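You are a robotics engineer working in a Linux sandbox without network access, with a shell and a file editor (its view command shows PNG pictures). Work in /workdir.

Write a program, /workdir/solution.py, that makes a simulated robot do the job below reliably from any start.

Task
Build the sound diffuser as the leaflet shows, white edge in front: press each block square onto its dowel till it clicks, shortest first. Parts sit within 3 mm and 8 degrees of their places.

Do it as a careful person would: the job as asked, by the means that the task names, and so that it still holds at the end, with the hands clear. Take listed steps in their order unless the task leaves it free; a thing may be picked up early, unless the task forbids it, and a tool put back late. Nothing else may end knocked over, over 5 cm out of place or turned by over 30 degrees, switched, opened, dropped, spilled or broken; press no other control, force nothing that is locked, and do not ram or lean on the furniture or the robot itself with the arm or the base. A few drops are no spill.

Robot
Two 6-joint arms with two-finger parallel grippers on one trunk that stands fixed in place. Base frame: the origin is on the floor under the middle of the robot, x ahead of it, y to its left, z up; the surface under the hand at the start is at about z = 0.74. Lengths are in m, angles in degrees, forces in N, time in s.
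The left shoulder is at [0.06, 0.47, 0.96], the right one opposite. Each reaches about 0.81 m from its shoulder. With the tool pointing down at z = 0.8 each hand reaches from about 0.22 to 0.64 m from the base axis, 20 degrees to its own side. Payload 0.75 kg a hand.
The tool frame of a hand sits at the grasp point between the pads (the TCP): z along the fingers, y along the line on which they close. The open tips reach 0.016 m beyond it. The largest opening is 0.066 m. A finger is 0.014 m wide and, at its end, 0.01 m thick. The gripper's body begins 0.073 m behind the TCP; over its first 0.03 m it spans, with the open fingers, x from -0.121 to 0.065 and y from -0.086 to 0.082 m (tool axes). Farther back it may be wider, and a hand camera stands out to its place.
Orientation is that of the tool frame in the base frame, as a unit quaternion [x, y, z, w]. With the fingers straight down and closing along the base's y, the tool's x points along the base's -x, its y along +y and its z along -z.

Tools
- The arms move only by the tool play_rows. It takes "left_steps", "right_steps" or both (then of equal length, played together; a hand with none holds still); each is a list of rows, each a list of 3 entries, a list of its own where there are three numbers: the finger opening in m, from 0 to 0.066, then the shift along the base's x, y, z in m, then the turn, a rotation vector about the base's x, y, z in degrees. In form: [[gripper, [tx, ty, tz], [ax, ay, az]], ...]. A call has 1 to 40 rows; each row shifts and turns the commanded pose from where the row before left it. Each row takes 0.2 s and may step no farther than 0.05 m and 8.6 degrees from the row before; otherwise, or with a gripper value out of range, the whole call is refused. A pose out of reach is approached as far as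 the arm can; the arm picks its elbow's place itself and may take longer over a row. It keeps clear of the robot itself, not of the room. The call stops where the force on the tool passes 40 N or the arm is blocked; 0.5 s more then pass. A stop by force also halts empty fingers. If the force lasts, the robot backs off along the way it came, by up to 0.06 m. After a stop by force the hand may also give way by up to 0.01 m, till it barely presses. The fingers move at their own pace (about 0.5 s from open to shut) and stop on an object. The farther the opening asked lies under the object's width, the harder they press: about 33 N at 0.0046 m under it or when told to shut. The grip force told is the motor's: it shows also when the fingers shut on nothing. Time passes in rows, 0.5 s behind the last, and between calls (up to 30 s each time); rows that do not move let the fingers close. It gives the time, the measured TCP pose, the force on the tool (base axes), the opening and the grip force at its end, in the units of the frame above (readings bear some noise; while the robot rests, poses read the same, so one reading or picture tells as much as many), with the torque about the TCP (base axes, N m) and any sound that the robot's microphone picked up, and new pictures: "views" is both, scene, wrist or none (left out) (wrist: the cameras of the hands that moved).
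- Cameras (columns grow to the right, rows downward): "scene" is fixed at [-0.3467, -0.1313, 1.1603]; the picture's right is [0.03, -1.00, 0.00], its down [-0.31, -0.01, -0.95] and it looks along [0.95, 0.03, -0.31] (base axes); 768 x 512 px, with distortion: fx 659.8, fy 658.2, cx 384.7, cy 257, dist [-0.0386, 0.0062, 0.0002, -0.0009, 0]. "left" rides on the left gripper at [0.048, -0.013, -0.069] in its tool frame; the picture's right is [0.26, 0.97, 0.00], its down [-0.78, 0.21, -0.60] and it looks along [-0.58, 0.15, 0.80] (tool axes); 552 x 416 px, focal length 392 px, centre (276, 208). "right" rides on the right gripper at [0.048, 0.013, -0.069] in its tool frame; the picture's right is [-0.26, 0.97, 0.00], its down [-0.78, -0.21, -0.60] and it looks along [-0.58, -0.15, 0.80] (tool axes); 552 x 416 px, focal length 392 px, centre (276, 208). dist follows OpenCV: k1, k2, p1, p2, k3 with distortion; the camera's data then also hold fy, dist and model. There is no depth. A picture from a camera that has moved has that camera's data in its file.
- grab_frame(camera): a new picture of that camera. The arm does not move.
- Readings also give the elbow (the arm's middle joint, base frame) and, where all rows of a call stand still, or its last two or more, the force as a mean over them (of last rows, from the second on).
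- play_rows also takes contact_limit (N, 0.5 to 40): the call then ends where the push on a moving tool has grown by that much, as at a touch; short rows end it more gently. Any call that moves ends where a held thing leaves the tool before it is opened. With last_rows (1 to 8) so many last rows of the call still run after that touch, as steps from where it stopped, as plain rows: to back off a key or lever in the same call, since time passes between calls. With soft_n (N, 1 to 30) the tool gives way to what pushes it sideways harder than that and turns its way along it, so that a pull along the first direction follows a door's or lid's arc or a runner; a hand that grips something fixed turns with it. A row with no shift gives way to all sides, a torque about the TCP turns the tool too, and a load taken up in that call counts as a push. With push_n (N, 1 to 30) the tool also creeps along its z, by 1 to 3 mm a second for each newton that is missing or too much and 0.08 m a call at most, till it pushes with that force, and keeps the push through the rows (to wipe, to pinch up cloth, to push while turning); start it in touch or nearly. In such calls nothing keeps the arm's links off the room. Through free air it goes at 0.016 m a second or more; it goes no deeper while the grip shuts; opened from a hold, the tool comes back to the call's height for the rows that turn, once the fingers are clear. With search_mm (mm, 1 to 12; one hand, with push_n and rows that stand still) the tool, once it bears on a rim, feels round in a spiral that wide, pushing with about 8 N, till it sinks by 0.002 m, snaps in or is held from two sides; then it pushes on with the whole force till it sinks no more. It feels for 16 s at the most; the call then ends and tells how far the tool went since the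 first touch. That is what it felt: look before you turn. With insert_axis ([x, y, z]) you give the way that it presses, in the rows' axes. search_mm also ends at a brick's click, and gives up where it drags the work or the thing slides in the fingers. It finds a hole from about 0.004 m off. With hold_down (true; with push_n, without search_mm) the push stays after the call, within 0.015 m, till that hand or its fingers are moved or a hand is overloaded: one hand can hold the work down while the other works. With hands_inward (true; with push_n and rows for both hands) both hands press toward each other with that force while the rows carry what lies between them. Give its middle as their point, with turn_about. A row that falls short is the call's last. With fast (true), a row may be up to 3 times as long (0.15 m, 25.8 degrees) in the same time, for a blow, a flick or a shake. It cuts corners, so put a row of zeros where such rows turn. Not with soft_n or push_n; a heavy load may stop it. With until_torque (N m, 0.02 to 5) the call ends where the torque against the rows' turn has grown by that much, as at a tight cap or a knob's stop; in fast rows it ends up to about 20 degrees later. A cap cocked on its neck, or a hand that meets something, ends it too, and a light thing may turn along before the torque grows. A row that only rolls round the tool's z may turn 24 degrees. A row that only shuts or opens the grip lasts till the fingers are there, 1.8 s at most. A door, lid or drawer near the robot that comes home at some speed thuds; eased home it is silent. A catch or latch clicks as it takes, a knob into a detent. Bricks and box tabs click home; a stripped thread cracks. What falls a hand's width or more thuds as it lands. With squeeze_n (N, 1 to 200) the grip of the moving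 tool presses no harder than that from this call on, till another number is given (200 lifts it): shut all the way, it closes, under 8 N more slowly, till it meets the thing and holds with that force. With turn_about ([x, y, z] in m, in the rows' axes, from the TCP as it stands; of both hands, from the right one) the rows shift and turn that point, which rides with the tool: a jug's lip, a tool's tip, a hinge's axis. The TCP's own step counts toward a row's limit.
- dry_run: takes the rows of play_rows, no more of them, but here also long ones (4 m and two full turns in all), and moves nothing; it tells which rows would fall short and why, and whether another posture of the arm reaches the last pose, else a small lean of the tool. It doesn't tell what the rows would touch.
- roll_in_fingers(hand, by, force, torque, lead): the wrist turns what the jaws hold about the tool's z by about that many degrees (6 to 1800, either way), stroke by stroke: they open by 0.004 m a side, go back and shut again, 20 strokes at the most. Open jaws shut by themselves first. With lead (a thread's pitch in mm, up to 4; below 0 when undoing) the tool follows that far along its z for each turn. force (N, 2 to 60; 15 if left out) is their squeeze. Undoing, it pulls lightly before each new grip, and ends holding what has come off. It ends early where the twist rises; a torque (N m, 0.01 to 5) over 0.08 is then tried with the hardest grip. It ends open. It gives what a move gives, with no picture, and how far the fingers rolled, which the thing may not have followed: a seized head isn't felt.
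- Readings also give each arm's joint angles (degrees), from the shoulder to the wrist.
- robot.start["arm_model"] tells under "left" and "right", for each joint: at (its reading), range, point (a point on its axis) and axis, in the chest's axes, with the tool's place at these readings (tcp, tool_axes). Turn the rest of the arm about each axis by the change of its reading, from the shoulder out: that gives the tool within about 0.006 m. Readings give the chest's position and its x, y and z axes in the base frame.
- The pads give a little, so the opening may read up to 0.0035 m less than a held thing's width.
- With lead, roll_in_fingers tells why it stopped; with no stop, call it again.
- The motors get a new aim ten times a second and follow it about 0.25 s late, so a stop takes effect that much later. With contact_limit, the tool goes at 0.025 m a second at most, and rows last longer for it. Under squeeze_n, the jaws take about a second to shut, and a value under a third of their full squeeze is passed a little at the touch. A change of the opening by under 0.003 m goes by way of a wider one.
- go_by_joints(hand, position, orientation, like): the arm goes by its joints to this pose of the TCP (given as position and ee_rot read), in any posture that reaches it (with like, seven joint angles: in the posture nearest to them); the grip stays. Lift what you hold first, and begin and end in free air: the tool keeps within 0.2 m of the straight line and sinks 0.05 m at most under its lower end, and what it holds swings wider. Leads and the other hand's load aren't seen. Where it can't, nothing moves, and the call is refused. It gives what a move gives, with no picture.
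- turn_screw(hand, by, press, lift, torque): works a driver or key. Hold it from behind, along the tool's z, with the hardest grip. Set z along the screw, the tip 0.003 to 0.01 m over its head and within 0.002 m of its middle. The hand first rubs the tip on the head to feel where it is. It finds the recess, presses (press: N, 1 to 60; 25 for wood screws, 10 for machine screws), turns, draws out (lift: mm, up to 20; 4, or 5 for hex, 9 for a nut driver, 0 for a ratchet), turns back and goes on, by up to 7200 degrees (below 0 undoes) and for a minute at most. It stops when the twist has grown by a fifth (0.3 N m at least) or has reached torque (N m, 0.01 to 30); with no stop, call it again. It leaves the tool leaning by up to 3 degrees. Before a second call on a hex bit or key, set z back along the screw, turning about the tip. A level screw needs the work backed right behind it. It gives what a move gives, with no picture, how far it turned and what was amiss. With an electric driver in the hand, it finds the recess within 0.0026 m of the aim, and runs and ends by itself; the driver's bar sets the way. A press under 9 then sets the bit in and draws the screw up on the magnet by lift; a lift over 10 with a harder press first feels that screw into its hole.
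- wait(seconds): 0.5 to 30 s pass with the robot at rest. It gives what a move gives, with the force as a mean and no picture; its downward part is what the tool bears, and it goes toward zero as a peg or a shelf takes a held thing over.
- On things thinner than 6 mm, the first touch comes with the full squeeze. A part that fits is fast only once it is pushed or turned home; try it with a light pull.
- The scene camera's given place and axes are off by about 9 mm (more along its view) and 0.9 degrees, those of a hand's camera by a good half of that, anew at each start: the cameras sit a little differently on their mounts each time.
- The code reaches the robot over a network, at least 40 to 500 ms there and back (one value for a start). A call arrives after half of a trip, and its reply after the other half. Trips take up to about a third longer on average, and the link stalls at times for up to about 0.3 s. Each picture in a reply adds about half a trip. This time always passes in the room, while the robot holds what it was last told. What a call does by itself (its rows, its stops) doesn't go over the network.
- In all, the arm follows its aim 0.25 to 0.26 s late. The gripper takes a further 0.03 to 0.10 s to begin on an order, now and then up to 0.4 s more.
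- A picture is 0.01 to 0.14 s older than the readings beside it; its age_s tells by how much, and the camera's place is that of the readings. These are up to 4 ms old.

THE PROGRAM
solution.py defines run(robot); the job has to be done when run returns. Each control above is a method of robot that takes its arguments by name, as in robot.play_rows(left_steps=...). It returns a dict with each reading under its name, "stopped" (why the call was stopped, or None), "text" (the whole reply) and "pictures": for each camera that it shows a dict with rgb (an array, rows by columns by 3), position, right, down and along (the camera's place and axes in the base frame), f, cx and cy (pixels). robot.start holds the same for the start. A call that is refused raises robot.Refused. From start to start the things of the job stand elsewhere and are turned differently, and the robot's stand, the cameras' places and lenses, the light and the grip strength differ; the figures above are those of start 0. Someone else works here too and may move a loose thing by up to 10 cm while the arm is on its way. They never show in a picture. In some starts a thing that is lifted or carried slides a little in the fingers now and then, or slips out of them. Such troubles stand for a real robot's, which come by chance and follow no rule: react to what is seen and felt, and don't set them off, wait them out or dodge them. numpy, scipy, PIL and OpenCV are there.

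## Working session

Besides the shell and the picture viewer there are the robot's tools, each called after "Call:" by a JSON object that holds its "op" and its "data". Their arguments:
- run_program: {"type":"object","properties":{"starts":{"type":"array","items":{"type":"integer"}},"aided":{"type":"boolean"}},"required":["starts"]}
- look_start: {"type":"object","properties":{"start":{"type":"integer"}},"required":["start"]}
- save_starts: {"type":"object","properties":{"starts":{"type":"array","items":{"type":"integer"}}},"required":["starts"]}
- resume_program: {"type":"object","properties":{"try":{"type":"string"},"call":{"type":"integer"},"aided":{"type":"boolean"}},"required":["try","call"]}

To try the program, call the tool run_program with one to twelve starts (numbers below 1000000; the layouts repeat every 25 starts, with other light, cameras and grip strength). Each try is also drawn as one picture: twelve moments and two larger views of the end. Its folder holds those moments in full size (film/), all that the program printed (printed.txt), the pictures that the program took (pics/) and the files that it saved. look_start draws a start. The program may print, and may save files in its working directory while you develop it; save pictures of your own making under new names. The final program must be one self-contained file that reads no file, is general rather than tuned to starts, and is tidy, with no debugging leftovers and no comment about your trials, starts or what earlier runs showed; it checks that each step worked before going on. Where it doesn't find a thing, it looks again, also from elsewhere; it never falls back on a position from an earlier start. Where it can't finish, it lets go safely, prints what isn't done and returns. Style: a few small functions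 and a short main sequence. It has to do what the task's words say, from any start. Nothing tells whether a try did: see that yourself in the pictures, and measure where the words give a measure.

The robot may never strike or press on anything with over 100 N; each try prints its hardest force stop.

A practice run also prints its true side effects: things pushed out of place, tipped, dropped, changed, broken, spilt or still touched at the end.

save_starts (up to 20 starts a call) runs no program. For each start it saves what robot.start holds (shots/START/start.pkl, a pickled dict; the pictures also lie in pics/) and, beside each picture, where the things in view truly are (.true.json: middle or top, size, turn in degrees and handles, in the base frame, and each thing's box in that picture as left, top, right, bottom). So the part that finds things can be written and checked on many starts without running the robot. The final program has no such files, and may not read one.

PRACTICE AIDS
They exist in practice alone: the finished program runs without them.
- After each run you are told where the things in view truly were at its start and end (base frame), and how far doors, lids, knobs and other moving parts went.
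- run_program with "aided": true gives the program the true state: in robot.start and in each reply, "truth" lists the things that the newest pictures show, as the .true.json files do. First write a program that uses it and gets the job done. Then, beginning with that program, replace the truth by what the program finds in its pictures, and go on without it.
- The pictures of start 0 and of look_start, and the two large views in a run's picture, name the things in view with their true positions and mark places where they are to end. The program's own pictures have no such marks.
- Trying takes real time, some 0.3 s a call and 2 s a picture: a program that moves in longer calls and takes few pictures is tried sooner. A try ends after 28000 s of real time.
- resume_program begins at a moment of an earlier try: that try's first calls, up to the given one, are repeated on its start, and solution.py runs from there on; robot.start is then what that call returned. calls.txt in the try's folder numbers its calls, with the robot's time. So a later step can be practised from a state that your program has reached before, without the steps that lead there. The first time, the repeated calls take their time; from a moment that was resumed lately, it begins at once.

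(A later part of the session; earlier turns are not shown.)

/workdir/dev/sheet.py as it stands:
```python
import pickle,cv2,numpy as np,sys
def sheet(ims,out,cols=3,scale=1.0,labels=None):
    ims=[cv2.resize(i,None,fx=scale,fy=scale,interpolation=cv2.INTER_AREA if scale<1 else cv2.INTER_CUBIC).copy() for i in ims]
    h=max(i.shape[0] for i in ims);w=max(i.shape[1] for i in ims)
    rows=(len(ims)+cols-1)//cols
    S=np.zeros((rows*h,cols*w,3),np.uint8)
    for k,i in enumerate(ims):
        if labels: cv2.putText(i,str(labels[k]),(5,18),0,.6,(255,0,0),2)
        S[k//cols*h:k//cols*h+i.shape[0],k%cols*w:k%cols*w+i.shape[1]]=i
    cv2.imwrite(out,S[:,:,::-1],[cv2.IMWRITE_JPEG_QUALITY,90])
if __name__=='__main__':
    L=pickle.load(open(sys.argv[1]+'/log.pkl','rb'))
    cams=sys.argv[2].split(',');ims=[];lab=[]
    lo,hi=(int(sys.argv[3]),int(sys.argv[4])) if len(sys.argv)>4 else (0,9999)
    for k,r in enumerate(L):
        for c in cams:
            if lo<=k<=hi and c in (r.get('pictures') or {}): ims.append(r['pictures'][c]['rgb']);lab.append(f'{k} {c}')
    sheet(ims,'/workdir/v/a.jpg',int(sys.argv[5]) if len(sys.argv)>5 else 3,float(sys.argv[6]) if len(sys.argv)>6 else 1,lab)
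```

View /workdir/v/a.jpg

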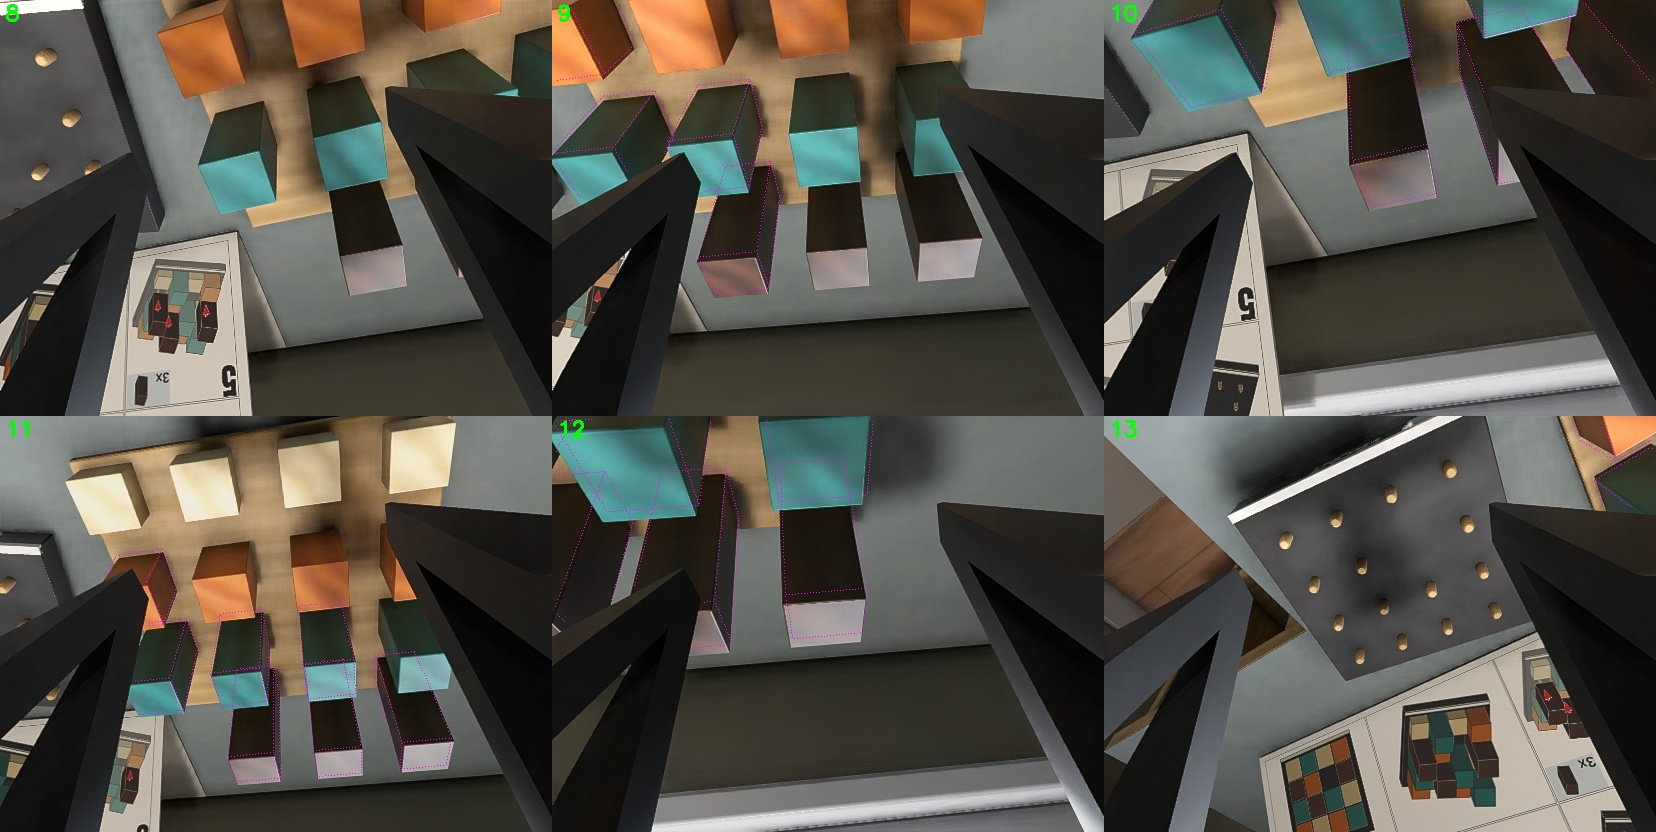

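```bash
cd /workdir && grep -v "fit q\|picture\|] *sight_\|] *lower\|close_on\|release" runs/018_start2/log.txt | cut -c1-170 | grep -v " est " | sed 's/  */ /g' | head -95
```

```text
[0 t=0] find_base 
[0 t=0] calibrate right
[7 t=31] -> (571.3 -134.3 740.3 y-53.4 t0.0) errors [-0. -0. -0.2 -1.1 1.3 -2.8] true-est [ 1.7 4.3 -0.3] yaw 0.4 tilt 0
[7 t=31] survey 
[15 t=92] find_tray 
[15 t=92] find_tray 
[15 t=92] find_tray 
[15 t=92] -> missing {'short': 1} tray (380.4 111.8 740.0 y-45.2 t0.0)
 long(473 173 749) low(423 26 749) tall(472 74 749) low(471 -23 749) tall(520 26 749) long(522 125 749) long(424 222 749) tall(375 174 749) tall(423 124 749) low(3
[15 t=92] calibrate left
[22 t=124] -> (376.1 118.9 739.2 y-44.8 t0.0) errors [ 0.9 0.1 0. -3.5 1.7 0.9]
[26 t=136] -> (572.1 -134.7 740.0 y-53.5 t0.1) true-est [ 0.9 4.7 -0. ] yaw 0.5 tilt 0
[26 t=136] pick right short (372.7 -21.5 749.0 y44.6 t0.0) lean 28
[31 t=149] -> (374.4 -22.4 748.8 y44.4 t0.0) true-est [-0.4 4.4 -0.3] yaw 0.6 tilt 0
[40 t=160] press_home (0, 2) short
[44 t=168] -> held changed [0.4 0.3 0.8] [-0. 0.6 0.2]
[51 t=176] HEARD snap STOPPED None
[57 t=186] -> (572.1 -134.4 739.7 y-53.3 t0.2) true-est [0.8 4.4 0.3] yaw 0.3 tilt 0
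[57 t=186] pick right short (420.8 -70.4 749.0 y44.4 t0.0) lean 16
[62 t=197] -> (422.0 -71.7 749.2 y44.6 t0.0) true-est [ 1. 4.7 -0.7] yaw 0.4 tilt 0
[71 t=210] press_home (1, 0) short
[75 t=217] -> held changed [-0.3 0.3 0.4] [-0. 0.8 -0.2]
[82 t=225] HEARD snap STOPPED None
[87 t=233] -> (571.7 -134.6 740.3 y-53.4 t0.1) true-est [ 1.3 4.6 -0.3] yaw 0.4 tilt 0
[87 t=233] pick right short (324.5 27.2 749.0 y44.5 t0.0) lean 16
[92 t=246] -> (325.6 26.9 748.5 y44.5 t0.0) true-est [0.4 4.1 0. ] yaw 0.5 tilt 0
[101 t=259] press_home (3, 3) short
[105 t=268] -> held changed [0.3 0.3 1.7] [-0. 0.9 0.1]
[112 t=275] HEARD snap STOPPED None
[114 t=278] plan_clearing 
[114 t=278] MISHAP no short block can be brought to its dowel
[114 t=278] let_go 
[116 t=282] survey 
[123 t=327] -> missing {} tray (380.4 111.8 740.0 y-45.2 t0.0)
 long(473 174 749) long(424 223 749) tall(422 123 749) low(374 75 749) low(422 27 749) tall(471 75 749) low(471 -22 749) long(520 124 749) low(327 125 749) tall(37
[125 t=336] -> (572.8 -134.0 739.8 y-53.2 t0.4) true-est [0.4 4. 0.2] yaw 0.2 tilt 0
[125 t=336] pick right short (276.1 76.7 749.0 y44.8 t0.0) lean 16
[126 t=342] MISHAP a block seems to have been moved
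[126 t=342] let_go 
[128 t=347] survey 
[136 t=400] -> missing {'low': 1} tray (380.4 111.8 740.0 y-45.2 t0.0)
 long(472 174 749) tall(423 124 749) long(424 223 749) low(374 75 749) low(422 27 749) tall(471 75 749) long(520 124 749) tall(375 174 749) low(326 125 749) short(
[138 t=408] -> (572.5 -134.0 739.5 y-53.3 t0.4) true-est [0.6 4. 0.5] yaw 0.3 tilt 0
[138 t=408] pick right short (276.0 75.8 749.0 y44.7 t0.0) lean 12
[142 t=417] -> (277.4 76.4 748.3 y44.5 t0.0) true-est [-0.4 3.6 0.2] yaw 0.5 tilt 0
[151 t=429] press_home (3, 1) short
[155 t=438] -> held changed [0.7 0.3 0.4] [ 0. -0.7 -0.5]
[162 t=446] HEARD snap STOPPED None
[167 t=456] -> (572.9 -134.8 740.1 y-53.5 t0.2) true-est [ 0.2 4.7 -0.1] yaw 0.5 tilt 0
[167 t=456] pick right low (422.1 26.9 749.0 y44.7 t0.0) lean 28
[168 t=461] MISHAP a block seems to have been moved
[168 t=461] let_go 
[170 t=466] survey 
[178 t=514] -> missing {'low': 1} tray (380.4 111.8 740.0 y-45.2 t0.0)
 long(424 223 749) long(473 174 749) tall(423 124 749) low(374 75 749) low(422 27 749) tall(471 75 749) long(520 124 749) low(327 125 749) tall(376 174 749) tall(5
[181 t=524] -> (572.5 -134.9 740.2 y-53.4 t0.1) true-est [ 0.5 4.8 -0.2] yaw 0.4 tilt 0
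[181 t=524] pick right low (374.0 75.1 749.0 y44.8 t0.0) lean 32
[184 t=531] -> (375.5 75.6 748.3 y44.7 t0.0) true-est [-0.5 3.4 0.7] yaw 0.3 tilt 0
[191 t=541] press_home (0, 3) low
[194 t=549] -> held changed [ 0.5 -0.1 0.5] [-0.3 0.2 0.5]
[203 t=559] -> held changed [0. 0. 0.] [-0. 0. 0.]
[205 t=563] HEARD snap STOPPED stopped in row 6 (right hand): it sank and bears again, or is held from two sides; the commanded pose is now the measured one
[205 t=563] SEARCH ["right joints allow a turn about the tool's z of: [180.0, -160.0]", 'the right tool went since the first touch: [0.0007, 0.0002, -0.001]', 'heard: 
[210 t=571] -> (573.1 -134.9 740.0 y-53.3 t0.1) true-est [-0.1 4.9 -0. ] yaw 0.3 tilt 0
[210 t=571] pick right low (422.4 26.7 749.0 y44.7 t0.0) lean 28
[211 t=576] MISHAP a block seems to have been moved
[211 t=576] let_go 
[213 t=580] survey 
[220 t=619] -> missing {} tray (380.4 111.8 740.0 y-45.2 t0.0)
 long(473 174 749) long(424 223 749) tall(423 124 749) low(422 27 749) tall(471 75 749) long(520 123 749) low(471 -22 749) low(327 125 749) tall(376 174 749) tall(
[223 t=627] -> (572.8 -134.9 739.7 y-53.1 t0.1) true-est [0.2 4.9 0.3] yaw 0.1 tilt 0
[223 t=627] pick right low (326.8 125.1 749.0 y44.8 t0.0) lean 28
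[226 t=634] -> (327.4 125.0 747.9 y44.6 t0.0) true-est [-1.4 3. 1.1] yaw 0.4 tilt 0
[233 t=644] press_home (0, 1) low
[234 t=647] HEARD None STOPPED stopped in row 9 (right hand): the held thing left the tool; the commanded pose is now the measured one
[234 t=647] MISHAP the block is not in the fingers
[234 t=647] let_go 
[236 t=650] survey 
[243 t=685] -> missing {} tray (380.4 111.8 740.0 y-45.2 t0.0)
 long(473 174 749) long(423 223 749) tall(423 124 749) low(422 27 749) tall(471 75 749) long(519 123 749) low(471 -22 749) tall(376 173 749) low(322 112 749) tall(
[246 t=692] -> (572.9 -134.9 739.7 y-53.3 t0.1) true-est [0.1 4.9 0.3] yaw 0.3 tilt 0
[246 t=692] pick right low (321.6 112.1 749.0 y38.9 t0.0) lean 28
[250 t=704] -> (322.0 111.9 748.0 y38.8 t0.0) true-est [-1. 3.1 1. ] yaw 0.2 tilt 0
[257 t=714] press_home (0, 1) low
[260 t=721] -> held changed [-0.4 0.2 -3.1] [-0. -0.5 0.1]
[270 t=733] -> held changed [0. 0. 0.] [ 0. -0. 0.]
[270 t=733] back_off 
[277 t=741] HEARD snap STOPPED None
[283 t=750] -> (572.5 -134.6 740.1 y-53.2 t0.1) true-est [ 1.5 4.7 -0.1] yaw 0.2 tilt 0
[283 t=750] pick right low (470.8 -22.2 749.0 y44.5 t0.0) lean 16
[287 t=760] -> (471.8 -23.3 748.6 y44.5 t0.0) true-est [0.2 4.3 0.4] yaw 0.5 tilt 0
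[294 t=770] press_home (2, 2) low
[295 t=772] HEARD None STOPPED stopped in row 10 (right hand): the held thing left the tool; the commanded pose is now the measured one
[295 t=772] MISHAP the block is not in the fingers
[295 t=772] let_go 
```

```bash
cd /workdir && grep "MISHAP\|missing\|plan_clear" runs/018_start21/log.txt | cut -c1-150 | sed 's/  */ /g' | head -12;  python - <<'E'
import sys; sys.path.insert(0,'dev')
from lib import *
for run,idx in (('018_start8',[501]),('018_start2',[234,295])):
  C=pickle.load(open(f'runs/{run}/log.pkl','rb'))['calls']
  for i in idx:
    for j in range(i-2,i+1):
        d=C[j];print(run,j+1,d['side'],d['stack'],d['t'],d['rows'],d['tool'][:3,3]*1000,'lean',np.degrees(np.arccos(-d['tool'][2,2])).round(),d['width'],d['heard'],d['text'] and [l[:60] for l in d['text'].splitlines() if 'stop' in l])
    print(np.cumsum(C[i-1]['steps'][:,:3],0)[:14].T*1000)
E
```

```text
[11 t=59] -> missing {} tray (484.7 174.6 740.0 y-46.2 t0.0)
[551 t=1006] plan_clearing 
[573 t=1045] plan_clearing 
[573 t=1045] MISHAP no tall block can be brought to its dowel
[578 t=1061] -> missing {} tray (484.7 174.6 740.0 y-46.2 t0.0)
[578 t=1061] plan_clearing 
[578 t=1061] MISHAP no tall block can be brought to its dowel
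[585 t=1082] -> missing {} tray (484.7 174.6 740.0 y-46.2 t0.0)
[585 t=1082] plan_clearing 
[585 t=1082] MISHAP no tall block can be brought to its dowel
[592 t=1108] -> missing {} tray (484.7 174.6 740.0 y-46.2 t0.0)
[592 t=1108] plan_clearing 
018_start8 500 right ['pick', 'close_on'] 879.2 3 [455.74  -9.82 822.89] lean 16.0 0.0371 None None
018_start8 501 right ['press_home'] 881.8 16 [483.54 -38.12 942.47] lean 16.0 0.0 None ['stopped in row 10 (right hand): the held thing left the tool']
018_start8 502 right ['let_go'] 883.3 3 [481.19 -35.76 943.65] lean 16.0 0.0122 None None
[[   2.34    2.31    2.28    2.25    2.21    2.21   13.99   27.13   40.29   53.45   68.38   81.21   94.42  107.63]
 [   2.75    2.23    1.72    1.2     0.68    0.68  -17.47  -34.    -50.52  -67.02  -82.11  -98.95 -115.48 -132.01]
 [  16.95   46.86   76.77  106.68  136.6   136.6   132.01  131.85  131.7   131.59  135.9   119.04  118.93  118.81]]
018_start2 233 right ['pick', 'close_on'] 644.2 3 [322.99 123.31 798.32] lean 28.0 0.0369 None None
018_start2 234 right ['press_home'] 646.6 22 [326.91 122.37 921.64] lean 28.0 0.0 None ['stopped in row 9 (right hand): the held thing left the tool;']
018_start2 235 right ['let_go'] 648.1 3 [326.32 123.36 921.96] lean 28.0 0.0121 None None
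[[   1.41    1.2     1.      0.79    0.58    0.58   18.6    37.44   56.29   75.15   94.01  112.88  131.75  151.65]
 [   4.02    3.68    3.34    3.01    2.67    2.67  -13.49  -27.54  -41.58  -55.61  -69.64  -83.66  -97.68 -110.44]
 [  18.1    47.79   77.47  107.15  136.84  136.84  132.03  132.02  132.03  132.05  132.09  132.13  132.17  119.34]]
018_start2 294 right ['pick', 'close_on'] 769.6 3 [470.18 -25.64 799.3 ] lean 16.0 0.0369 None None
018_start2 295 right ['press_home'] 772.3 15 [490.29 -46.61 918.05] lean 16.0 0.0002 None ['stopped in row 10 (right hand): the held thing left the tool']
018_start2 296 right ['let_go'] 773.9 3 [490.58 -45.81 921.23] lean 16.0 0.0124 None None
[[   5.35    4.95    4.56    4.17    3.77    3.77   14.23   26.35   38.48   50.61   62.75   74.89   89.45  100.52]
 [   6.07    5.84    5.61    5.37    5.14    5.14  -14.1   -31.51  -48.91  -66.31  -83.71 -101.11 -116.96 -135.11]
 [  21.16   50.85   80.55  110.24  139.93  139.93  135.44  135.42  135.41  135.41  135.42  135.43  139.97  123.28]]
```

```bash
cd /workdir && grep -v "fit q\|picture\|] *sight_\|] *lower\|close_on\|release" runs/018_start2/log.txt | awk -F'[][ ]' '$2>=296 && $2<=400 || $2==""' | cut -c1-260 | grep -v " est " | sed 's/  */ /g' | tail -42 | head -36;  grep -v "fit q\|picture\|] *sight_\|] *lower\|close_on\|release" runs/018_start21/log.txt | grep -v " est " | sed 's/  */ /g' | sed -n '/^.551/,/^.640/p' | cut -c1-200
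```

```text
[304 t=811] -> missing {} tray (380.4 111.8 740.0 y-45.2 t0.0)
 long(473 173 749) long(424 222 749) tall(423 124 749) low(423 27 749) tall(472 75 749) low(466 -27 749) long(520 123 749) tall(375 174 749) tall(521 26 749)
[307 t=818] -> (572.5 -134.7 740.1 y-53.3 t0.1) true-est [ 1.5 4.8 -0.1] yaw 0.3 tilt 0
[307 t=818] pick right low (465.9 -27.2 749.0 y47.9 t0.0) lean 16
[312 t=831] MISHAP a low block is not where it was
[312 t=831] let_go 
[314 t=834] survey 
[322 t=881] -> missing {'low': 1} tray (380.4 111.8 740.0 y-45.2 t0.0)
 long(470 170 749) long(424 222 749) tall(423 124 749) low(422 26 749) tall(471 75 749) long(521 124 749) tall(375 174 749) tall(521 26 749)
[325 t=889] -> (572.3 -134.6 739.9 y-53.2 t0.1) true-est [1.6 4.6 0.1] yaw 0.2 tilt 0
[325 t=889] pick right low (422.2 26.3 749.0 y44.5 t0.0) lean 16
[326 t=893] MISHAP a block seems to have been moved
[326 t=893] let_go 
[328 t=898] survey 
[336 t=948] -> missing {'low': 1} tray (380.4 111.8 740.0 y-45.2 t0.0)
 long(424 223 749) long(473 173 749) tall(423 124 749) low(422 27 749) tall(469 74 749) long(520 124 749) tall(375 174 749) tall(521 26 749)
[339 t=956] -> (572.8 -134.5 740.1 y-53.1 t0.2) true-est [ 1.2 4.5 -0.1] yaw 0.1 tilt 0
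[339 t=956] pick right low (422.3 26.8 749.0 y44.7 t0.0) lean 16
[342 t=962] -> (423.1 26.0 748.5 y44.8 t0.0) true-est [-0.1 4. 0.5] yaw 0.2 tilt 0
[348 t=971] MISHAP the right hand has come down on something
[348 t=971] let_go 
[350 t=975] survey 
[358 t=1021] -> missing {'low': 1} tray (380.4 111.8 740.0 y-45.2 t0.0)
 long(473 174 749) long(424 223 749) tall(423 124 749) low(422 27 749) tall(471 76 749) long(520 124 749) tall(375 173 749) tall(521 26 749)
[361 t=1029] -> (572.5 -134.8 739.9 y-53.2 t0.1) true-est [1.5 4.8 0.1] yaw 0.2 tilt 0
[361 t=1029] pick right low (422.2 27.1 749.0 y44.6 t0.0) lean 16
[364 t=1036] -> (423.4 25.9 748.6 y44.8 t0.0) true-est [-0.4 4.1 0.4] yaw 0.2 tilt 0
[370 t=1044] MISHAP the right hand has come down on something
[370 t=1044] let_go 
[372 t=1048] survey 
[380 t=1095] -> missing {'low': 1} tray (380.4 111.8 740.0 y-45.2 t0.0)
 long(473 174 749) long(424 223 749) tall(423 124 749) low(422 27 749) tall(471 75 749) long(520 124 749) tall(375 173 749) tall(521 26 749)
[383 t=1103] -> (572.7 -134.5 740.0 y-53.2 t0.1) true-est [1.3 4.6 0. ] yaw 0.2 tilt 0
[383 t=1103] pick right low (422.4 26.8 749.0 y44.4 t0.0) lean 16
[386 t=1109] -> (423.9 26.1 748.6 y44.2 t0.0) true-est [-0.9 3.9 0.4] yaw 0.8 tilt 0
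[393 t=1120] press_home (2, 2) low
[551 t=1006] plan_clearing 
[551 t=1006] move_block 
[551 t=1006] pick left long (582.7 221.0 749.0 y-45.8 t0.0) lean 16
[554 t=1018] -> (569.5 225.9 748.3 y-45.2 t0.0) true-est [-1.5 10.1 0.7] yaw 0.2 tilt 0
[559 t=1025] put_down (343.3 177.6 749.0 y-46.2 t0.0)
[565 t=1035] -> held changed [1.1 0.9 3. ] [ 0.6 0.1 -0.1]
[573 t=1045] plan_clearing 
[573 t=1045] MISHAP no tall block can be brought to its dowel
[573 t=1045] let_go 
[575 t=1049] survey 
[578 t=1061] -> missing {} tray (484.7 174.6 740.0 y-46.2 t0.0)
 long(534 270 749) tall(581 123 749) long(487 321 749) long(357 172 749)
[578 t=1061] plan_clearing 
[578 t=1061] MISHAP no tall block can be brought to its dowel
[578 t=1061] let_go 
[580 t=1065] survey 
[585 t=1082] -> missing {} tray (484.7 174.6 740.0 y-46.2 t0.0)
 long(534 271 749) tall(581 123 749) long(488 320 749) long(357 172 749)
[585 t=1082] plan_clearing 
[585 t=1082] MISHAP no tall block can be brought to its dowel
[585 t=1082] let_go 
[587 t=1088] survey 
[592 t=1108] -> missing {} tray (484.7 174.6 740.0 y-46.2 t0.0)
 long(534 271 749) tall(581 124 749) long(487 321 749) long(357 172 749)
[592 t=1108] plan_clearing 
[592 t=1108] MISHAP no tall block can be brought to its dowel
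[592 t=1108] let_go 
[594 t=1113] survey 
[596 t=1120] -> missing {} tray (484.7 174.6 740.0 y-46.2 t0.0)
 long(535 270 749) tall(581 123 749) long(488 320 749) long(357 171 749)
[596 t=1120] plan_clearing 
[596 t=1120] MISHAP no tall block can be brought to its dowel
[596 t=1120] let_go 
[598 t=1125] survey 
[600 t=1132] -> missing {} tray (484.7 174.6 740.0 y-46.2 t0.0)
 long(534 270 749) tall(581 123 749) long(488 320 749) long(357 172 749)
[600 t=1132] move_block 
[600 t=1132] pick left tall (580.7 123.1 749.0 y-46.0 t0.0) lean 32
[604 t=1147] -> (568.4 128.2 747.9 y-45.2 t0.0) true-est [-0.4 10.8 0.6] yaw 0.2 tilt 0
[610 t=1155] put_down (481.7 33.2 749.0 y-46.2 t0.0)
[616 t=1164] -> held changed [ 1.5 0.4 -0.3] [ 0.3 -1.1 0.7]
[626 t=1184] -> (577.0 -85.9 740.1 y-56.0 t0.2) true-est [-7. 16. -0.1] yaw 1.0 tilt 0
[626 t=1184] pick right tall (483.1 31.2 747.6 y43.7 t0.0) lean 24
[629 t=1192] -> (493.2 27.2 749.5 y42.3 t0.0) true-est [-10.2 13.8 -1. ] yaw 0.7 tilt 0
[635 t=1201] press_home (3, 2) tall
[637 t=1206] -> held changed [-0.3 0.1 0.1] [0. 0.4 0.1]
[643 t=1212] -> held changed [0. 0. 0.] [ 0. -0. -0.]
[643 t=1212] back_off 
[656 t=1225] HEARD snap STOPPED None
[660 t=1231] -> (577.3 -85.9 739.9 y-56.1 t0.1) true-est [-7.3 15.9 0.1] yaw 1.1 tilt 0
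[660 t=1231] pick right long (357.1 171.5 749.0 y42.9 t0.0) lean 44
[662 t=1238] -> (356.6 171.4 749.8 y42.8 t0.0) true-est [-14.6 10.6 -0.8] yaw 1.2 tilt 0
[667 t=1246] press_home (1, 2) long
[668 t=1251] -> held changed [-0.3 -0.2 -0.3] [-0.2 -0.1 -0.1]
[673 t=1257] -> held changed [0. 0. 0.] [-0. 0. -0.]
[673 t=1257] back_off 
[681 t=1266] -> held changed [0. 0. 0.] [-0. 0. -0.]
[681 t=1266] back_off 
[694 t=1279] -> held changed [0. 0. 0.] [-0. 0. -0.]
[694 t=1279] back_off 
[699 t=1285] -> held changed [0. 0. 0.] [-0. 0. -0.]
[699 t=1285] back_off 
[712 t=1299] HEARD snap STOPPED None
[715 t=1302] move_block 
[715 t=1302] pick left long (534.4 270.2 749.0 y-45.5 t0.0) lean 16
[718 t=1314] -> (521.4 275.6 748.8 y-45.2 t0.0) true-est [-2.4 9.4 0.2] yaw 0.2 tilt 0
[723 t=1321] put_down (481.7 33.2 749.0 y-46.2 t0.0)
[729 t=1331] -> held changed [0.3 0.9 0.6] [ 0.4 0.2 -0.1]
[739 t=1349] -> (577.1 -86.6 740.4 y-56.1 t0.1) true-est [-7.1 16.6 -0.4] yaw 1.1 tilt 0
[739 t=1349] pick right long (481.9 33.0 747.5 y43.8 t0.0) lean 24
[741 t=1355] -> (493.8 27.9 749.4 y42.7 t0.0) true-est [-10.8 14.1 -0.4] yaw 1.3 tilt 0
[746 t=1363] press_home (2, 0) long
[747 t=1367] -> held changed [-0.5 -0.4 0.5] [-0.3 0.4 0.2]
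[764 t=1384] HEARD snap STOPPED None
[767 t=1388] move_block 
[767 t=1388] pick left long (488.0 320.5 749.0 y-45.8 t0.0) lean 16
[770 t=1399] -> (473.1 324.4 749.2 y-45.2 t0.0) true-est [-3.1 9.6 -0.2] yaw 0.2 tilt 0
[775 t=1406] put_down (481.7 33.2 749.0 y-46.2 t0.0)
[776 t=1410] -> held changed [-0.5 0.7 0.3] [0.4 0.3 0.7]
[784 t=1427] -> (576.4 -86.0 740.3 y-55.9 t0.2) true-est [-6.4 16.1 -0.3] yaw 0.9 tilt 0
[784 t=1427] pick right long (482.5 32.5 747.4 y44.1 t0.0) lean 24
[786 t=1433] -> (493.2 27.6 749.1 y42.8 t0.0) true-est [-10.2 14.4 -0.1] yaw 1.2 tilt 0
[791 t=1441] press_home (2, 3) long
[792 t=1445] -> held changed [-1.4 0.7 0.2] [ 0.3 0.6 -0. ]
[814 t=1467] HEARD snap STOPPED None
[818 t=1473] -> (577.5 -86.4 740.5 y-56.0 t0.1) true-est [-7.5 16.4 -0.5] yaw 1.0 tilt 0
[819 t=1478] END cpu 126
```

```bash
cd /workdir && wc -l src/*.py && cat src/a_shapes.py src/b_vision.py
```

```text
  207 src/a_shapes.py
  225 src/b_vision.py
  201 src/c_arm.py
  182 src/d_bench.py
  138 src/e_plan.py
  233 src/f_work.py
   92 src/z_debug.py
 1278 total
"""Builds the sound diffuser: each block is pressed onto its dowel as the leaflet shows, shortest first.

Things are found by fitting their edges to the hand cameras' pictures, and the same fits measure each arm's
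errors. The arm nearer to the base builds; the other one passes it the blocks that it can't reach.
"""
import re
from collections import Counter, namedtuple
from functools import lru_cache
from itertools import product

import cv2
import numpy as np
from scipy.optimize import least_squares
from scipy.spatial.transform import Rotation

inv, norm, rad = np.linalg.inv, np.linalg.norm, np.radians

# The leaflet's view from above, with the white edge at the bottom.
LEAFLET = """tall  low   short low
             short tall  long  tall
             long  -     low   long
             low   short tall  short"""
PLAN = {(row, column): kind for row, line in enumerate(LEAFLET.splitlines())
        for column, kind in enumerate(line.split()) if kind != "-"}
HEIGHT = {"short": 0.025, "low": 0.05, "tall": 0.075, "long": 0.1}
REDNESS = {"short": (-0.15, 0.43), "low": (0.3, 3), "tall": (-3, -0.12), "long": (-0.15, 0.46)}  # log(red / green)
SIDE, PITCH, PLATE, DOWEL = 0.038, 0.04, 0.028, 0.014
TABLE, TRAY_TOP, TRAY_HALF = 0.74, 0.749, 0.129
OPEN, GAPE, AJAR, NARROW = 0.066, 0.056, 0.044, 0.03
HERE, DOWN = np.eye(4), np.array([0, 0, -1, 0, 0, 0.0])


class Mishap(Exception):
    """A step didn't work."""


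# Poses

def frame(place=(0, 0, 0), turn=np.eye(3)):
    pose = np.eye(4)
    pose[:3, :3], pose[:3, 3] = turn, place
    return pose


def twist(x):
    return frame(x[:3], cv2.Rodrigues(np.array(x[3:], float))[0])


def untwist(pose):
    return np.r_[pose[:3, 3], Rotation.from_matrix(pose[:3, :3]).as_rotvec()]


def level(x, y, z, yaw=0.0):
    return twist([x, y, z, 0, 0, yaw])


def raised(pose, by):
    return level(0, 0, by) @ pose


def heading(pose):
    return np.arctan2(pose[1, 0], pose[0, 0])


def wrapped(angle, period=2 * np.pi):
    return (angle + period / 2) % period - period / 2


def apply(pose, points):
    return np.asarray(points) @ pose[:3, :3].T + pose[:3, 3]


def gap(goal, pose):
    """The shift and the turn, in the robot's axes, that lead from a pose to a goal."""
    return np.r_[goal[:3, 3] - pose[:3, 3], untwist(goal @ inv(pose))[3:]]


def moved(pose, way):
    return frame(pose[:3, 3] + way[:3], twist(way)[:3, :3] @ pose[:3, :3])


def upright(pose):
    return level(*pose[:3, 3], heading(pose))


def quarters(pose):
    return [pose @ level(0, 0, 0, k * np.pi / 2) for k in range(4)]


def turned_like(pose, other):
    """Of a block's four like poses, the one nearest to another."""
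    return min(quarters(pose), key=lambda turned: norm(gap(turned, other)[3:]))


def hand_pose(place, bearing, lean=0.0):
    """Fingers down, the camera looking along the bearing, the tips leant that way too."""
    return level(*place, bearing) @ twist([0, 0, 0, 0, np.pi - lean, 0])


def seat(cell):
    return level((cell[1] - 1.5) * PITCH, (1.5 - cell[0]) * PITCH, PLATE)


# Shapes. A thing is a list of parts, each a shape with its pose.

class Solid:
    """A convex stack of rings. One with a tint shows only its silhouette, and has more of it than its background."""

    def __init__(self, rings, tint=(0, 0, 0)):
        n = len(rings[0])
        self.corners, self.tint = np.vstack(rings), tint
        faces = [list(range(n))[::-1], [len(self.corners) - n + i for i in range(n)]]
        faces += [[k + i, k + (i + 1) % n, k + n + (i + 1) % n, k + n + i]
                  for k in range(0, len(self.corners) - n, n) for i in range(n)]
        a, b, c = (self.corners[[face[i] for face in faces]] for i in range(3))
        self.normals = np.cross(b - a, c - b)
        self.normals /= norm(self.normals, axis=1)[:, None]
        self.offsets = (self.normals * a).sum(1)
        owner = {(face[i - 1], face[i]): k for k, face in enumerate(faces) for i in range(len(face))}
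        self.edges = np.array([(i, j, k, owner[j, i]) for (i, j), k in owner.items() if i < j])

    def outline(self, eye):
        """The ends of the edges that show from the eye."""
        left, right = (self.normals @ eye > self.offsets)[self.edges[:, 2:]].T
        creases = left & right & (not any(self.tint))
        return self.corners[np.vstack([self.edges[left & ~right | creases, :2], self.edges[right & ~left, 1::-1]])]

    def hides(self, eye, points):
        rate = (points - eye) @ self.normals.T
        reach = (self.offsets - 2e-4 - self.normals @ eye) / np.where(rate == 0, 1e-12, rate)
        return np.where(rate < 0, reach, 0).max(1) < np.where(rate >= 0, reach, 1).min(1).clip(max=1)


class Wires:
    """Bare edges, for a thing that is always seen from the same side."""
    tint = (0, 0, 0)

    def __init__(self, ends):
        self.ends = np.array(ends)

    def outline(self, eye):
        return self.ends

    def hides(self, eye, points):
        return np.zeros(len(points), bool)


def box(x, y, z, tint=(0, 0, 0)):
    return Solid([[(x[0], y[0], h), (x[1], y[0], h), (x[1], y[1], h), (x[0], y[1], h)] for h in z], tint)


def ring(radius, z):
    around = np.linspace(0, 2 * np.pi, 16, endpoint=False)
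    return np.c_[radius * np.cos(around), radius * np.sin(around), np.full(16, z)]


BEVEL = 0.0003  # by this much a block's rounded edges shrink its outline
BLOCK = {kind: box(*[(BEVEL - SIDE / 2, SIDE / 2 - BEVEL)] * 2, (BEVEL, top - BEVEL)) for kind, top in HEIGHT.items()}
PEG = Solid([ring(0.004, 0), ring(0.004, DOWEL - 0.002), ring(0.0026, DOWEL)], (1, 0, -1))
BOARD = box((-0.089, 0.089), (-0.089, 0.089), (0, PLATE))
WHITE_EDGE = box((-0.09, 0.09), (-0.091, -0.0838), (0.0265, 0.0283), (1, 1, 1))
TRAY = box((-TRAY_HALF, TRAY_HALF), (-TRAY_HALF, TRAY_HALF), (0, TRAY_TOP - TABLE))
LEAFLET_SLOPE = [(box((-0.11, 0.36), (0.115 + 0.02 * k, 0.4), (0, 0.0346 * k + 0.02)), HERE) for k in range(8)]
FINGER = np.array([(8.8, 0, 17.5), (-1.6, 0, 17.5), (19.8, 5.8, -40), (-21.7, 5.8, -40), (20, 27.7, -40),
                   (2.2, 1.8, -0.3), (10.1, 5.8, -40), (-12.1, 5.8, -40)]) / 1000
FINGER_EDGES = [[0, 1], [0, 2], [1, 3], [0, 4], [5, 6], [5, 7]]


def base_parts(built):
    return [(BOARD, HERE), (WHITE_EDGE, HERE)] + [(BLOCK[kind] if cell in built else PEG, seat(cell))
                                                  for cell, kind in PLAN.items()]


def placed(parts, pose):
    return [(shape, pose @ at) for shape, at in parts]


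def fingers(opening):
    return [(FINGER + (0, opening / 2, 0)) * (1, side, 1) for side in (-1, 1)]


@lru_cache
def hand_points(opening):
    """Points on the fingers and the gripper's body, in the tool frame."""
    points = list(product(np.linspace(-0.121, 0.065, 8), np.linspace(-0.086, 0.086, 8), (-0.073, -0.11)))
    for back, across, out, side in product(np.linspace(0, 0.09, 13), (-1, 0, 1), (0, 0.5, 1), (-1, 1)):
        width, thickness = 0.007 + 0.25 * back, max(0.01, 0.004 + 0.42 * back)
        points.append((0.002 + across * width, side * (opening / 2 + out * thickness), 0.0175 - back))
    return np.array(points)


class Ground:
    """The height of what stands on the bench, and the ceiling under which loose things may turn up anywhere."""

    def __init__(self, parts, floor, ceiling):
        rows = []
        for shape, pose in parts:
            corners = apply(pose, shape.corners)
            (x, y), (length, width), angle = cv2.minAreaRect(np.float32(corners[:, :2]))
            rows.append((x, y, np.cos(rad(angle)), np.sin(rad(angle)), length / 2, width / 2, corners[:, 2].max()))
        self.columns, self.floor, self.ceiling = np.reshape(rows, (-1, 7)).T, floor, ceiling

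    def headroom(self, points, margin):
        x, y, cos, sin, length, width, top = self.columns
        dx, dy = points[:, :1] - x, points[:, 1:2] - y
        over = (abs(dx * cos + dy * sin) < length + margin) & (abs(dy * cos - dx * sin) < width + margin)
        return (points[:, 2] - (over * top).max(1, initial=self.floor)).min()
# Seeing

Fit = namedtuple("Fit", "pose quality count information")


class Block:
    def __init__(self, kind, pose):
        self.kind, self.pose = kind, pose


class View:
    """A picture with its camera's pose, and a mask of where the fingers don't cover it."""

    def __init__(self, picture, pose):
        self.f, self.centre = picture["f"], np.array([picture["cx"], picture["cy"]]) - 0.5
        self.rgb, self.pose = np.ascontiguousarray(picture["rgb"]), pose
        self.image = cv2.GaussianBlur(np.float32(self.rgb), (0, 0), 0.7)
        self.clear = np.zeros(self.rgb.shape[:2], np.uint8)
        self.clear[3:-3, 3:-3] = 1

    def mask_fingers(self, tool, opening):
        for finger in fingers(opening):
            tip, back = finger[[0, 1, 0]], finger[[2, 3, 4]]
            corners = self.pixels(apply(tool, np.vstack([tip, tip + 1.3 * (back - tip)])))
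            hull = cv2.convexHull(np.int32(np.clip(corners, -5000, 5000)))
            cv2.fillConvexPoly(self.clear, hull, 0)
            cv2.polylines(self.clear, [hull], True, 0, 7)

    def pixels(self, points):
        seen = (points - self.pose[:3, 3]) @ self.pose[:3, :3]
        return seen[..., :2] / np.maximum(seen[..., 2:], 1e-3) * self.f + self.centre

    def indices(self, pixels):
        return tuple(np.clip(pixels[..., 1 - i] + 0.5, 0, self.clear.shape[i] - 1).astype(int) for i in (0, 1))

    def shows(self, points, others=()):
        seen = self.clear[self.indices(self.pixels(points))] > 0
        for shape, pose in others:
            seen[seen] = ~shape.hides(apply(inv(pose), self.pose[:3, 3]), apply(inv(pose), points[seen]))
        return seen

    def colours(self, points):
        return self.image[self.indices(self.pixels(points))] + 5

    def across(self, points, directions):
        """The pixels of points on edges, and the edges' unit normals in the picture."""
        at = self.pixels(points)
        along = self.pixels(points + 1e-4 * directions) - at
        return at, along[..., ::-1] * (-1, 1) / (norm(along, axis=-1, keepdims=True) + 1e-12)

    def edge_points(self, parts, pose, spacing):
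        """Points on the edges that a thing turns to the camera, with their directions and tints, in its own frame."""
        eye = apply(inv(pose), self.pose[:3, 3])
        ends = [apply(at, shape.outline(apply(inv(at), eye))) for shape, at in parts]
        owner = np.repeat(np.arange(len(parts)), [len(e) for e in ends])
        ends = np.vstack(ends)
        span = norm(np.diff(self.pixels(apply(pose, ends)), axis=1)[:, 0], axis=1)
        marks = np.r_[0, np.cumsum(np.minimum(span, 1000))]
        share = np.interp(np.arange(spacing / 2, marks[-1], spacing), marks, np.arange(len(marks)))
        index = np.minimum(share.astype(int), len(ends) - 1)
        directions = (ends[:, 1] - ends[:, 0])[index]
        points = ends[index, 0] + directions * (share - index)[:, None]
        keep = np.ones(len(points), bool)
        for k, (shape, at) in enumerate(parts):
            test = keep & (owner[index] != k)
            keep[test] = ~shape.hides(apply(inv(at), eye), apply(inv(at), points[test]))
        tints = np.array([shape.tint for shape, _ in parts])[owner[index]]
        return points[keep], (directions / norm(directions, axis=1)[:, None])[keep], tints[keep]

    def edge_offsets(self, at, normals, tints, radius):
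        """For each pixel: how far along its normal the colour edges lie, and how distinct they are."""
        steps = np.arange(-radius - 1.5, radius + 1.6, 0.5)
        profile = []
        for side in (-1.2, 0, 1.2):
            grid = np.float32((at + side * normals[:, ::-1] * (1, -1))[:, None] + steps[:, None] * normals[:, None])
            profile.append(cv2.remap(self.image, grid, None, cv2.INTER_LINEAR, borderMode=cv2.BORDER_REPLICATE))
        mean = np.mean(profile, 0)
        change = mean[:, 2:] - mean[:, :-2]
        slope = norm(change, axis=2)
        expected = (change[:, 1:-1] * tints[:, None]).sum(2) <= 0
        sideways = norm((profile[2] - profile[0])[:, 2:-2], axis=2) / 2.4
        a, b, c = slope[:, :-2], slope[:, 1:-1], slope[:, 2:]
        offsets = steps[2:-2] + 0.25 * np.clip((a - c) / np.minimum(a - 2 * b + c, -1e-6), -1, 1)
        contrast = b / (2.0 + 0.02 * mean[:, 2:-2].mean(2))
        return offsets, ((b > a) & (b >= c) & (sideways < 0.6 * b) & expected) * contrast ** 2 / (4 + contrast ** 2)

    def edge_maps(self, blur):
        """For each of eight edge directions, how near a pixel is to such an edge."""
        xx = yy = xy = 0
        for channel in cv2.split(self.image):
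            gx, gy = (cv2.Sobel(np.sqrt(channel + 8), cv2.CV_32F, 1 - i, i, scale=2) for i in (0, 1))
            xx, yy, xy = xx + gx * gx, yy + gy * gy, xy + gx * gy
        angle, strength = 0.5 * np.arctan2(2 * xy, xx - yy), (xx + yy) / (xx + yy + 25)
        disc = cv2.getStructuringElement(cv2.MORPH_ELLIPSE, (2 * blur + 1,) * 2)
        maps = [cv2.blur(cv2.dilate(strength * abs(np.cos(angle - k * np.pi / 8)) ** 16, disc), (blur | 1,) * 2)
                for k in range(8)]
        clutter = sum(maps) / 16
        return np.array([np.where(self.clear > 0, 100 * (m - clutter), 8).astype(np.int8) for m in maps])


def fit(view, parts, guess, spread, others=(), radii=(10, 6, 4, 2, 2)):
    """Fits a thing's edges to the picture, about a guess of that spread. The quality is the share of edges found."""
    pose, prior = guess, np.diag(1 / np.square(spread))
    for radius in radii:
        edges = view.edge_points(parts, pose, 3 if radius < 4 else 5)
        seen = view.shows(apply(pose, edges[0]), others)
        if seen.sum() < 12:
            return Fit(guess, 0.0, 0, np.zeros((6, 6)))
        points, directions, tints = (part[seen] for part in edges)
        start, normals = view.across(apply(pose, points), directions @ pose[:3, :3].T)
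        offsets, strength = view.edge_offsets(start, normals, tints, radius)

        def shift(trial):
            return ((view.pixels(apply(trial, points)) - start) * normals).sum(1)

        slopes = np.array([shift(pose @ twist(1e-5 * axis)) for axis in np.eye(6)]).T / 1e-5
        for width in radius * np.array([0.6, 0.5, 0.4, 0.3, 0.25]):
            gaps = offsets - shift(pose)[:, None]
            belief = strength * np.exp(-0.5 * np.minimum((gaps / width) ** 2, 50))
            belief /= belief.sum(1, keepdims=True) + 0.15
            scale = 1 / (6 * max(width, 0.5) ** 2)
            information = scale * (slopes.T * belief.sum(1)) @ slopes
            pull = scale * slopes.T @ (belief * gaps).sum(1) - prior @ untwist(inv(guess) @ pose)
            pose = pose @ twist(np.linalg.solve(information + prior, pull))
    found = np.minimum(1, 2 * strength * (abs(offsets - shift(pose)[:, None]) < 1)).max(1)
    return Fit(pose, found.mean(), len(points), information)


def sweep(view, maps, points, directions, places, yaws, count):
    """The level poses, over a grid of places and turns, at which these edges best match the picture."""
    def score(part, turn):
        at, normals = view.across(part[:, None] + apply(turn, points), apply(turn, directions))
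        bins = np.rint(np.arctan2(normals[..., 1], normals[..., 0]) * 8 / np.pi).astype(int) % 8
        return maps[(bins, *view.indices(at))].mean(1)

    chunks = np.array_split(places, len(places) * len(points) // 4000 + 1)
    scores = [np.concatenate([score(part, level(0, 0, 0, yaw)) for part in chunks]) for yaw in yaws]
    best, turns = np.max(scores, 0), np.argmax(scores, 0)
    found = []
    while len(found) < count and best.max(initial=0) > 0:
        k = best.argmax()
        found.append((best[k], level(*places[k], yaws[turns[k]])))
        best[norm(places - places[k], axis=1) < 0.013] = 0
    return found


def grid_around(centre, reach, step):
    marks = np.arange(-reach, reach + 1e-6, step)
    return np.array([(x, y, 0) for x in marks for y in marks if np.hypot(x, y) <= reach]) + centre


def locate(view, parts, near, reach, swing, others=()):
    """Searches for a large thing within a reach and a swing (in degrees) of a pose."""
    points, directions, _ = view.edge_points(parts, near, 5)
    some = np.linspace(0, len(points) - 1, 120).astype(int)
    step, blur = (0.005, 4) if reach < 0.08 else (0.008, 6)
    places, yaws = grid_around(near[:3, 3], reach, step), heading(near) + rad(np.arange(-swing, swing + 1, blur - 1))
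    guesses = sweep(view, view.edge_maps(blur), points[some], directions[some], places, yaws, blur)
    fits = [fit(view, parts, guess, [0.01] * 3 + [0.05] * 3, others, (14, 10, 6, 4, 2, 2)) for _, guess in guesses]
    return max(fits + [Fit(near, 0.0, 0, None)], key=lambda found: found.quality * min(found.count, 200))


def find_mount(picture, nominal, opening):
    """The hand camera's pose in the tool frame, from where the fingers show in its picture."""
    view = View(picture, nominal)
    parts = [(Wires([finger[edge] for finger in fingers(opening) for edge in FINGER_EDGES]), HERE)]
    points, directions, _ = view.edge_points(parts, HERE, 10)
    seen, marks = view.shows(points), np.arange(-0.009, 0.0091, 0.001)
    shifts = np.array(list(product(marks, marks, 2 * marks))) @ nominal[:3, :3].T
    _, guess = sweep(view, view.edge_maps(3), points[seen], directions[seen], shifts, [0.0], 1)[0]
    return inv(fit(view, parts, guess, [0.003] * 3 + [0.005] * 3, radii=(6, 4, 2, 2)).pose) @ nominal


def has_colour(view, kind, pose, others=()):
    """Whether the most strongly coloured of the faces in view has the colour of this kind of block."""
    shape, half = BLOCK[kind], np.array([SIDE, SIDE, HEIGHT[kind]]) / 2
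    sight, redness = apply(inv(pose), view.pose[:3, 3]) - half * (0, 0, 1), []
    for normal in shape.normals[shape.normals @ sight > 0.25 * norm(sight)]:
        patch = np.array(list(product((-0.6, 0, 0.6), repeat=3))) * (1 - abs(normal)) + normal
        points = apply(pose, half * (patch + (0, 0, 1)))
        colours = view.colours(points[view.shows(points, others)])
        if len(colours) > 8:
            redness.append(np.log(np.median(colours[:, 0] / colours[:, 1])))
    return bool(redness) and REDNESS[kind][0] < max(redness, key=lambda r: abs(r - 0.1)) < REDNESS[kind][1]


def top_edges(kind, posture):
    """Points on the edges of a block's upper face and their directions, the block's footprint being at the origin."""
    corners = apply(posture, BLOCK[kind].corners)
    x, y, z = corners.max(0)
    starts = np.array([(-x, -y, z), (x, -y, z), (x, y, z), (-x, y, z)])
    sides = np.roll(starts, -1, 0) - starts
    points = np.vstack([starts + share * sides for share in (0.12, 0.37, 0.63, 0.88)])
    return points, np.tile(sides / norm(sides, axis=1)[:, None], (4, 1))


def fit_block(view, block, others):
    return fit(view, [(BLOCK[block.kind], HERE)], block.pose, [0.005] * 3 + [0.01, 0.01, 0.1], others, (8, 5, 3, 2, 2))


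def refutes(view, block, others):
    """Whether the picture should show this block, and doesn't."""
    top = apply(block.pose, top_edges(block.kind, HERE)[0])
    return view.shows(top, others).mean() > 0.7 and fit_block(view, block, others).quality < 0.55


def spot_blocks(view, kinds, near, reach, others):
    """The blocks of these kinds that the picture shows within reach of a place, among other things."""
    maps, guesses, found = view.edge_maps(3), [], []
    step = np.clip(norm(near - view.pose[:3, 3]) / 90, 0.002, 0.004)
    for kind in kinds:
        points, directions = top_edges(kind, HERE)
        places = grid_around(np.r_[near[:2], TRAY_TOP - 0.002], reach, step)
        places = places[view.shows(places + points.mean(0), others)]
        guesses += [(score, kind, pose) for score, pose
                    in sweep(view, maps, points, directions, places, rad(np.arange(0, 90, 6)), 12) if score > 30]
    for _, kind, guess in sorted(guesses, key=lambda guess: -guess[0]):
        known = others + [(BLOCK[block.kind], block.pose) for block in found]
        top = apply(guess, top_edges(kind, HERE)[0])
        if view.shows(top, known).mean() > 0.8 and has_colour(view, kind, guess, known):
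            seen = fit_block(view, Block(kind, guess), known)
            crowded = any(norm(seen.pose[:2, 3] - pose[:2, 3]) < 0.9 * SIDE for _, pose in known)
            if seen.quality > 0.72 and abs(seen.pose[2, 3] - TRAY_TOP + 0.004) < 0.014 and not crowded:
                found.append(Block(kind, upright(seen.pose)))
    return found
```

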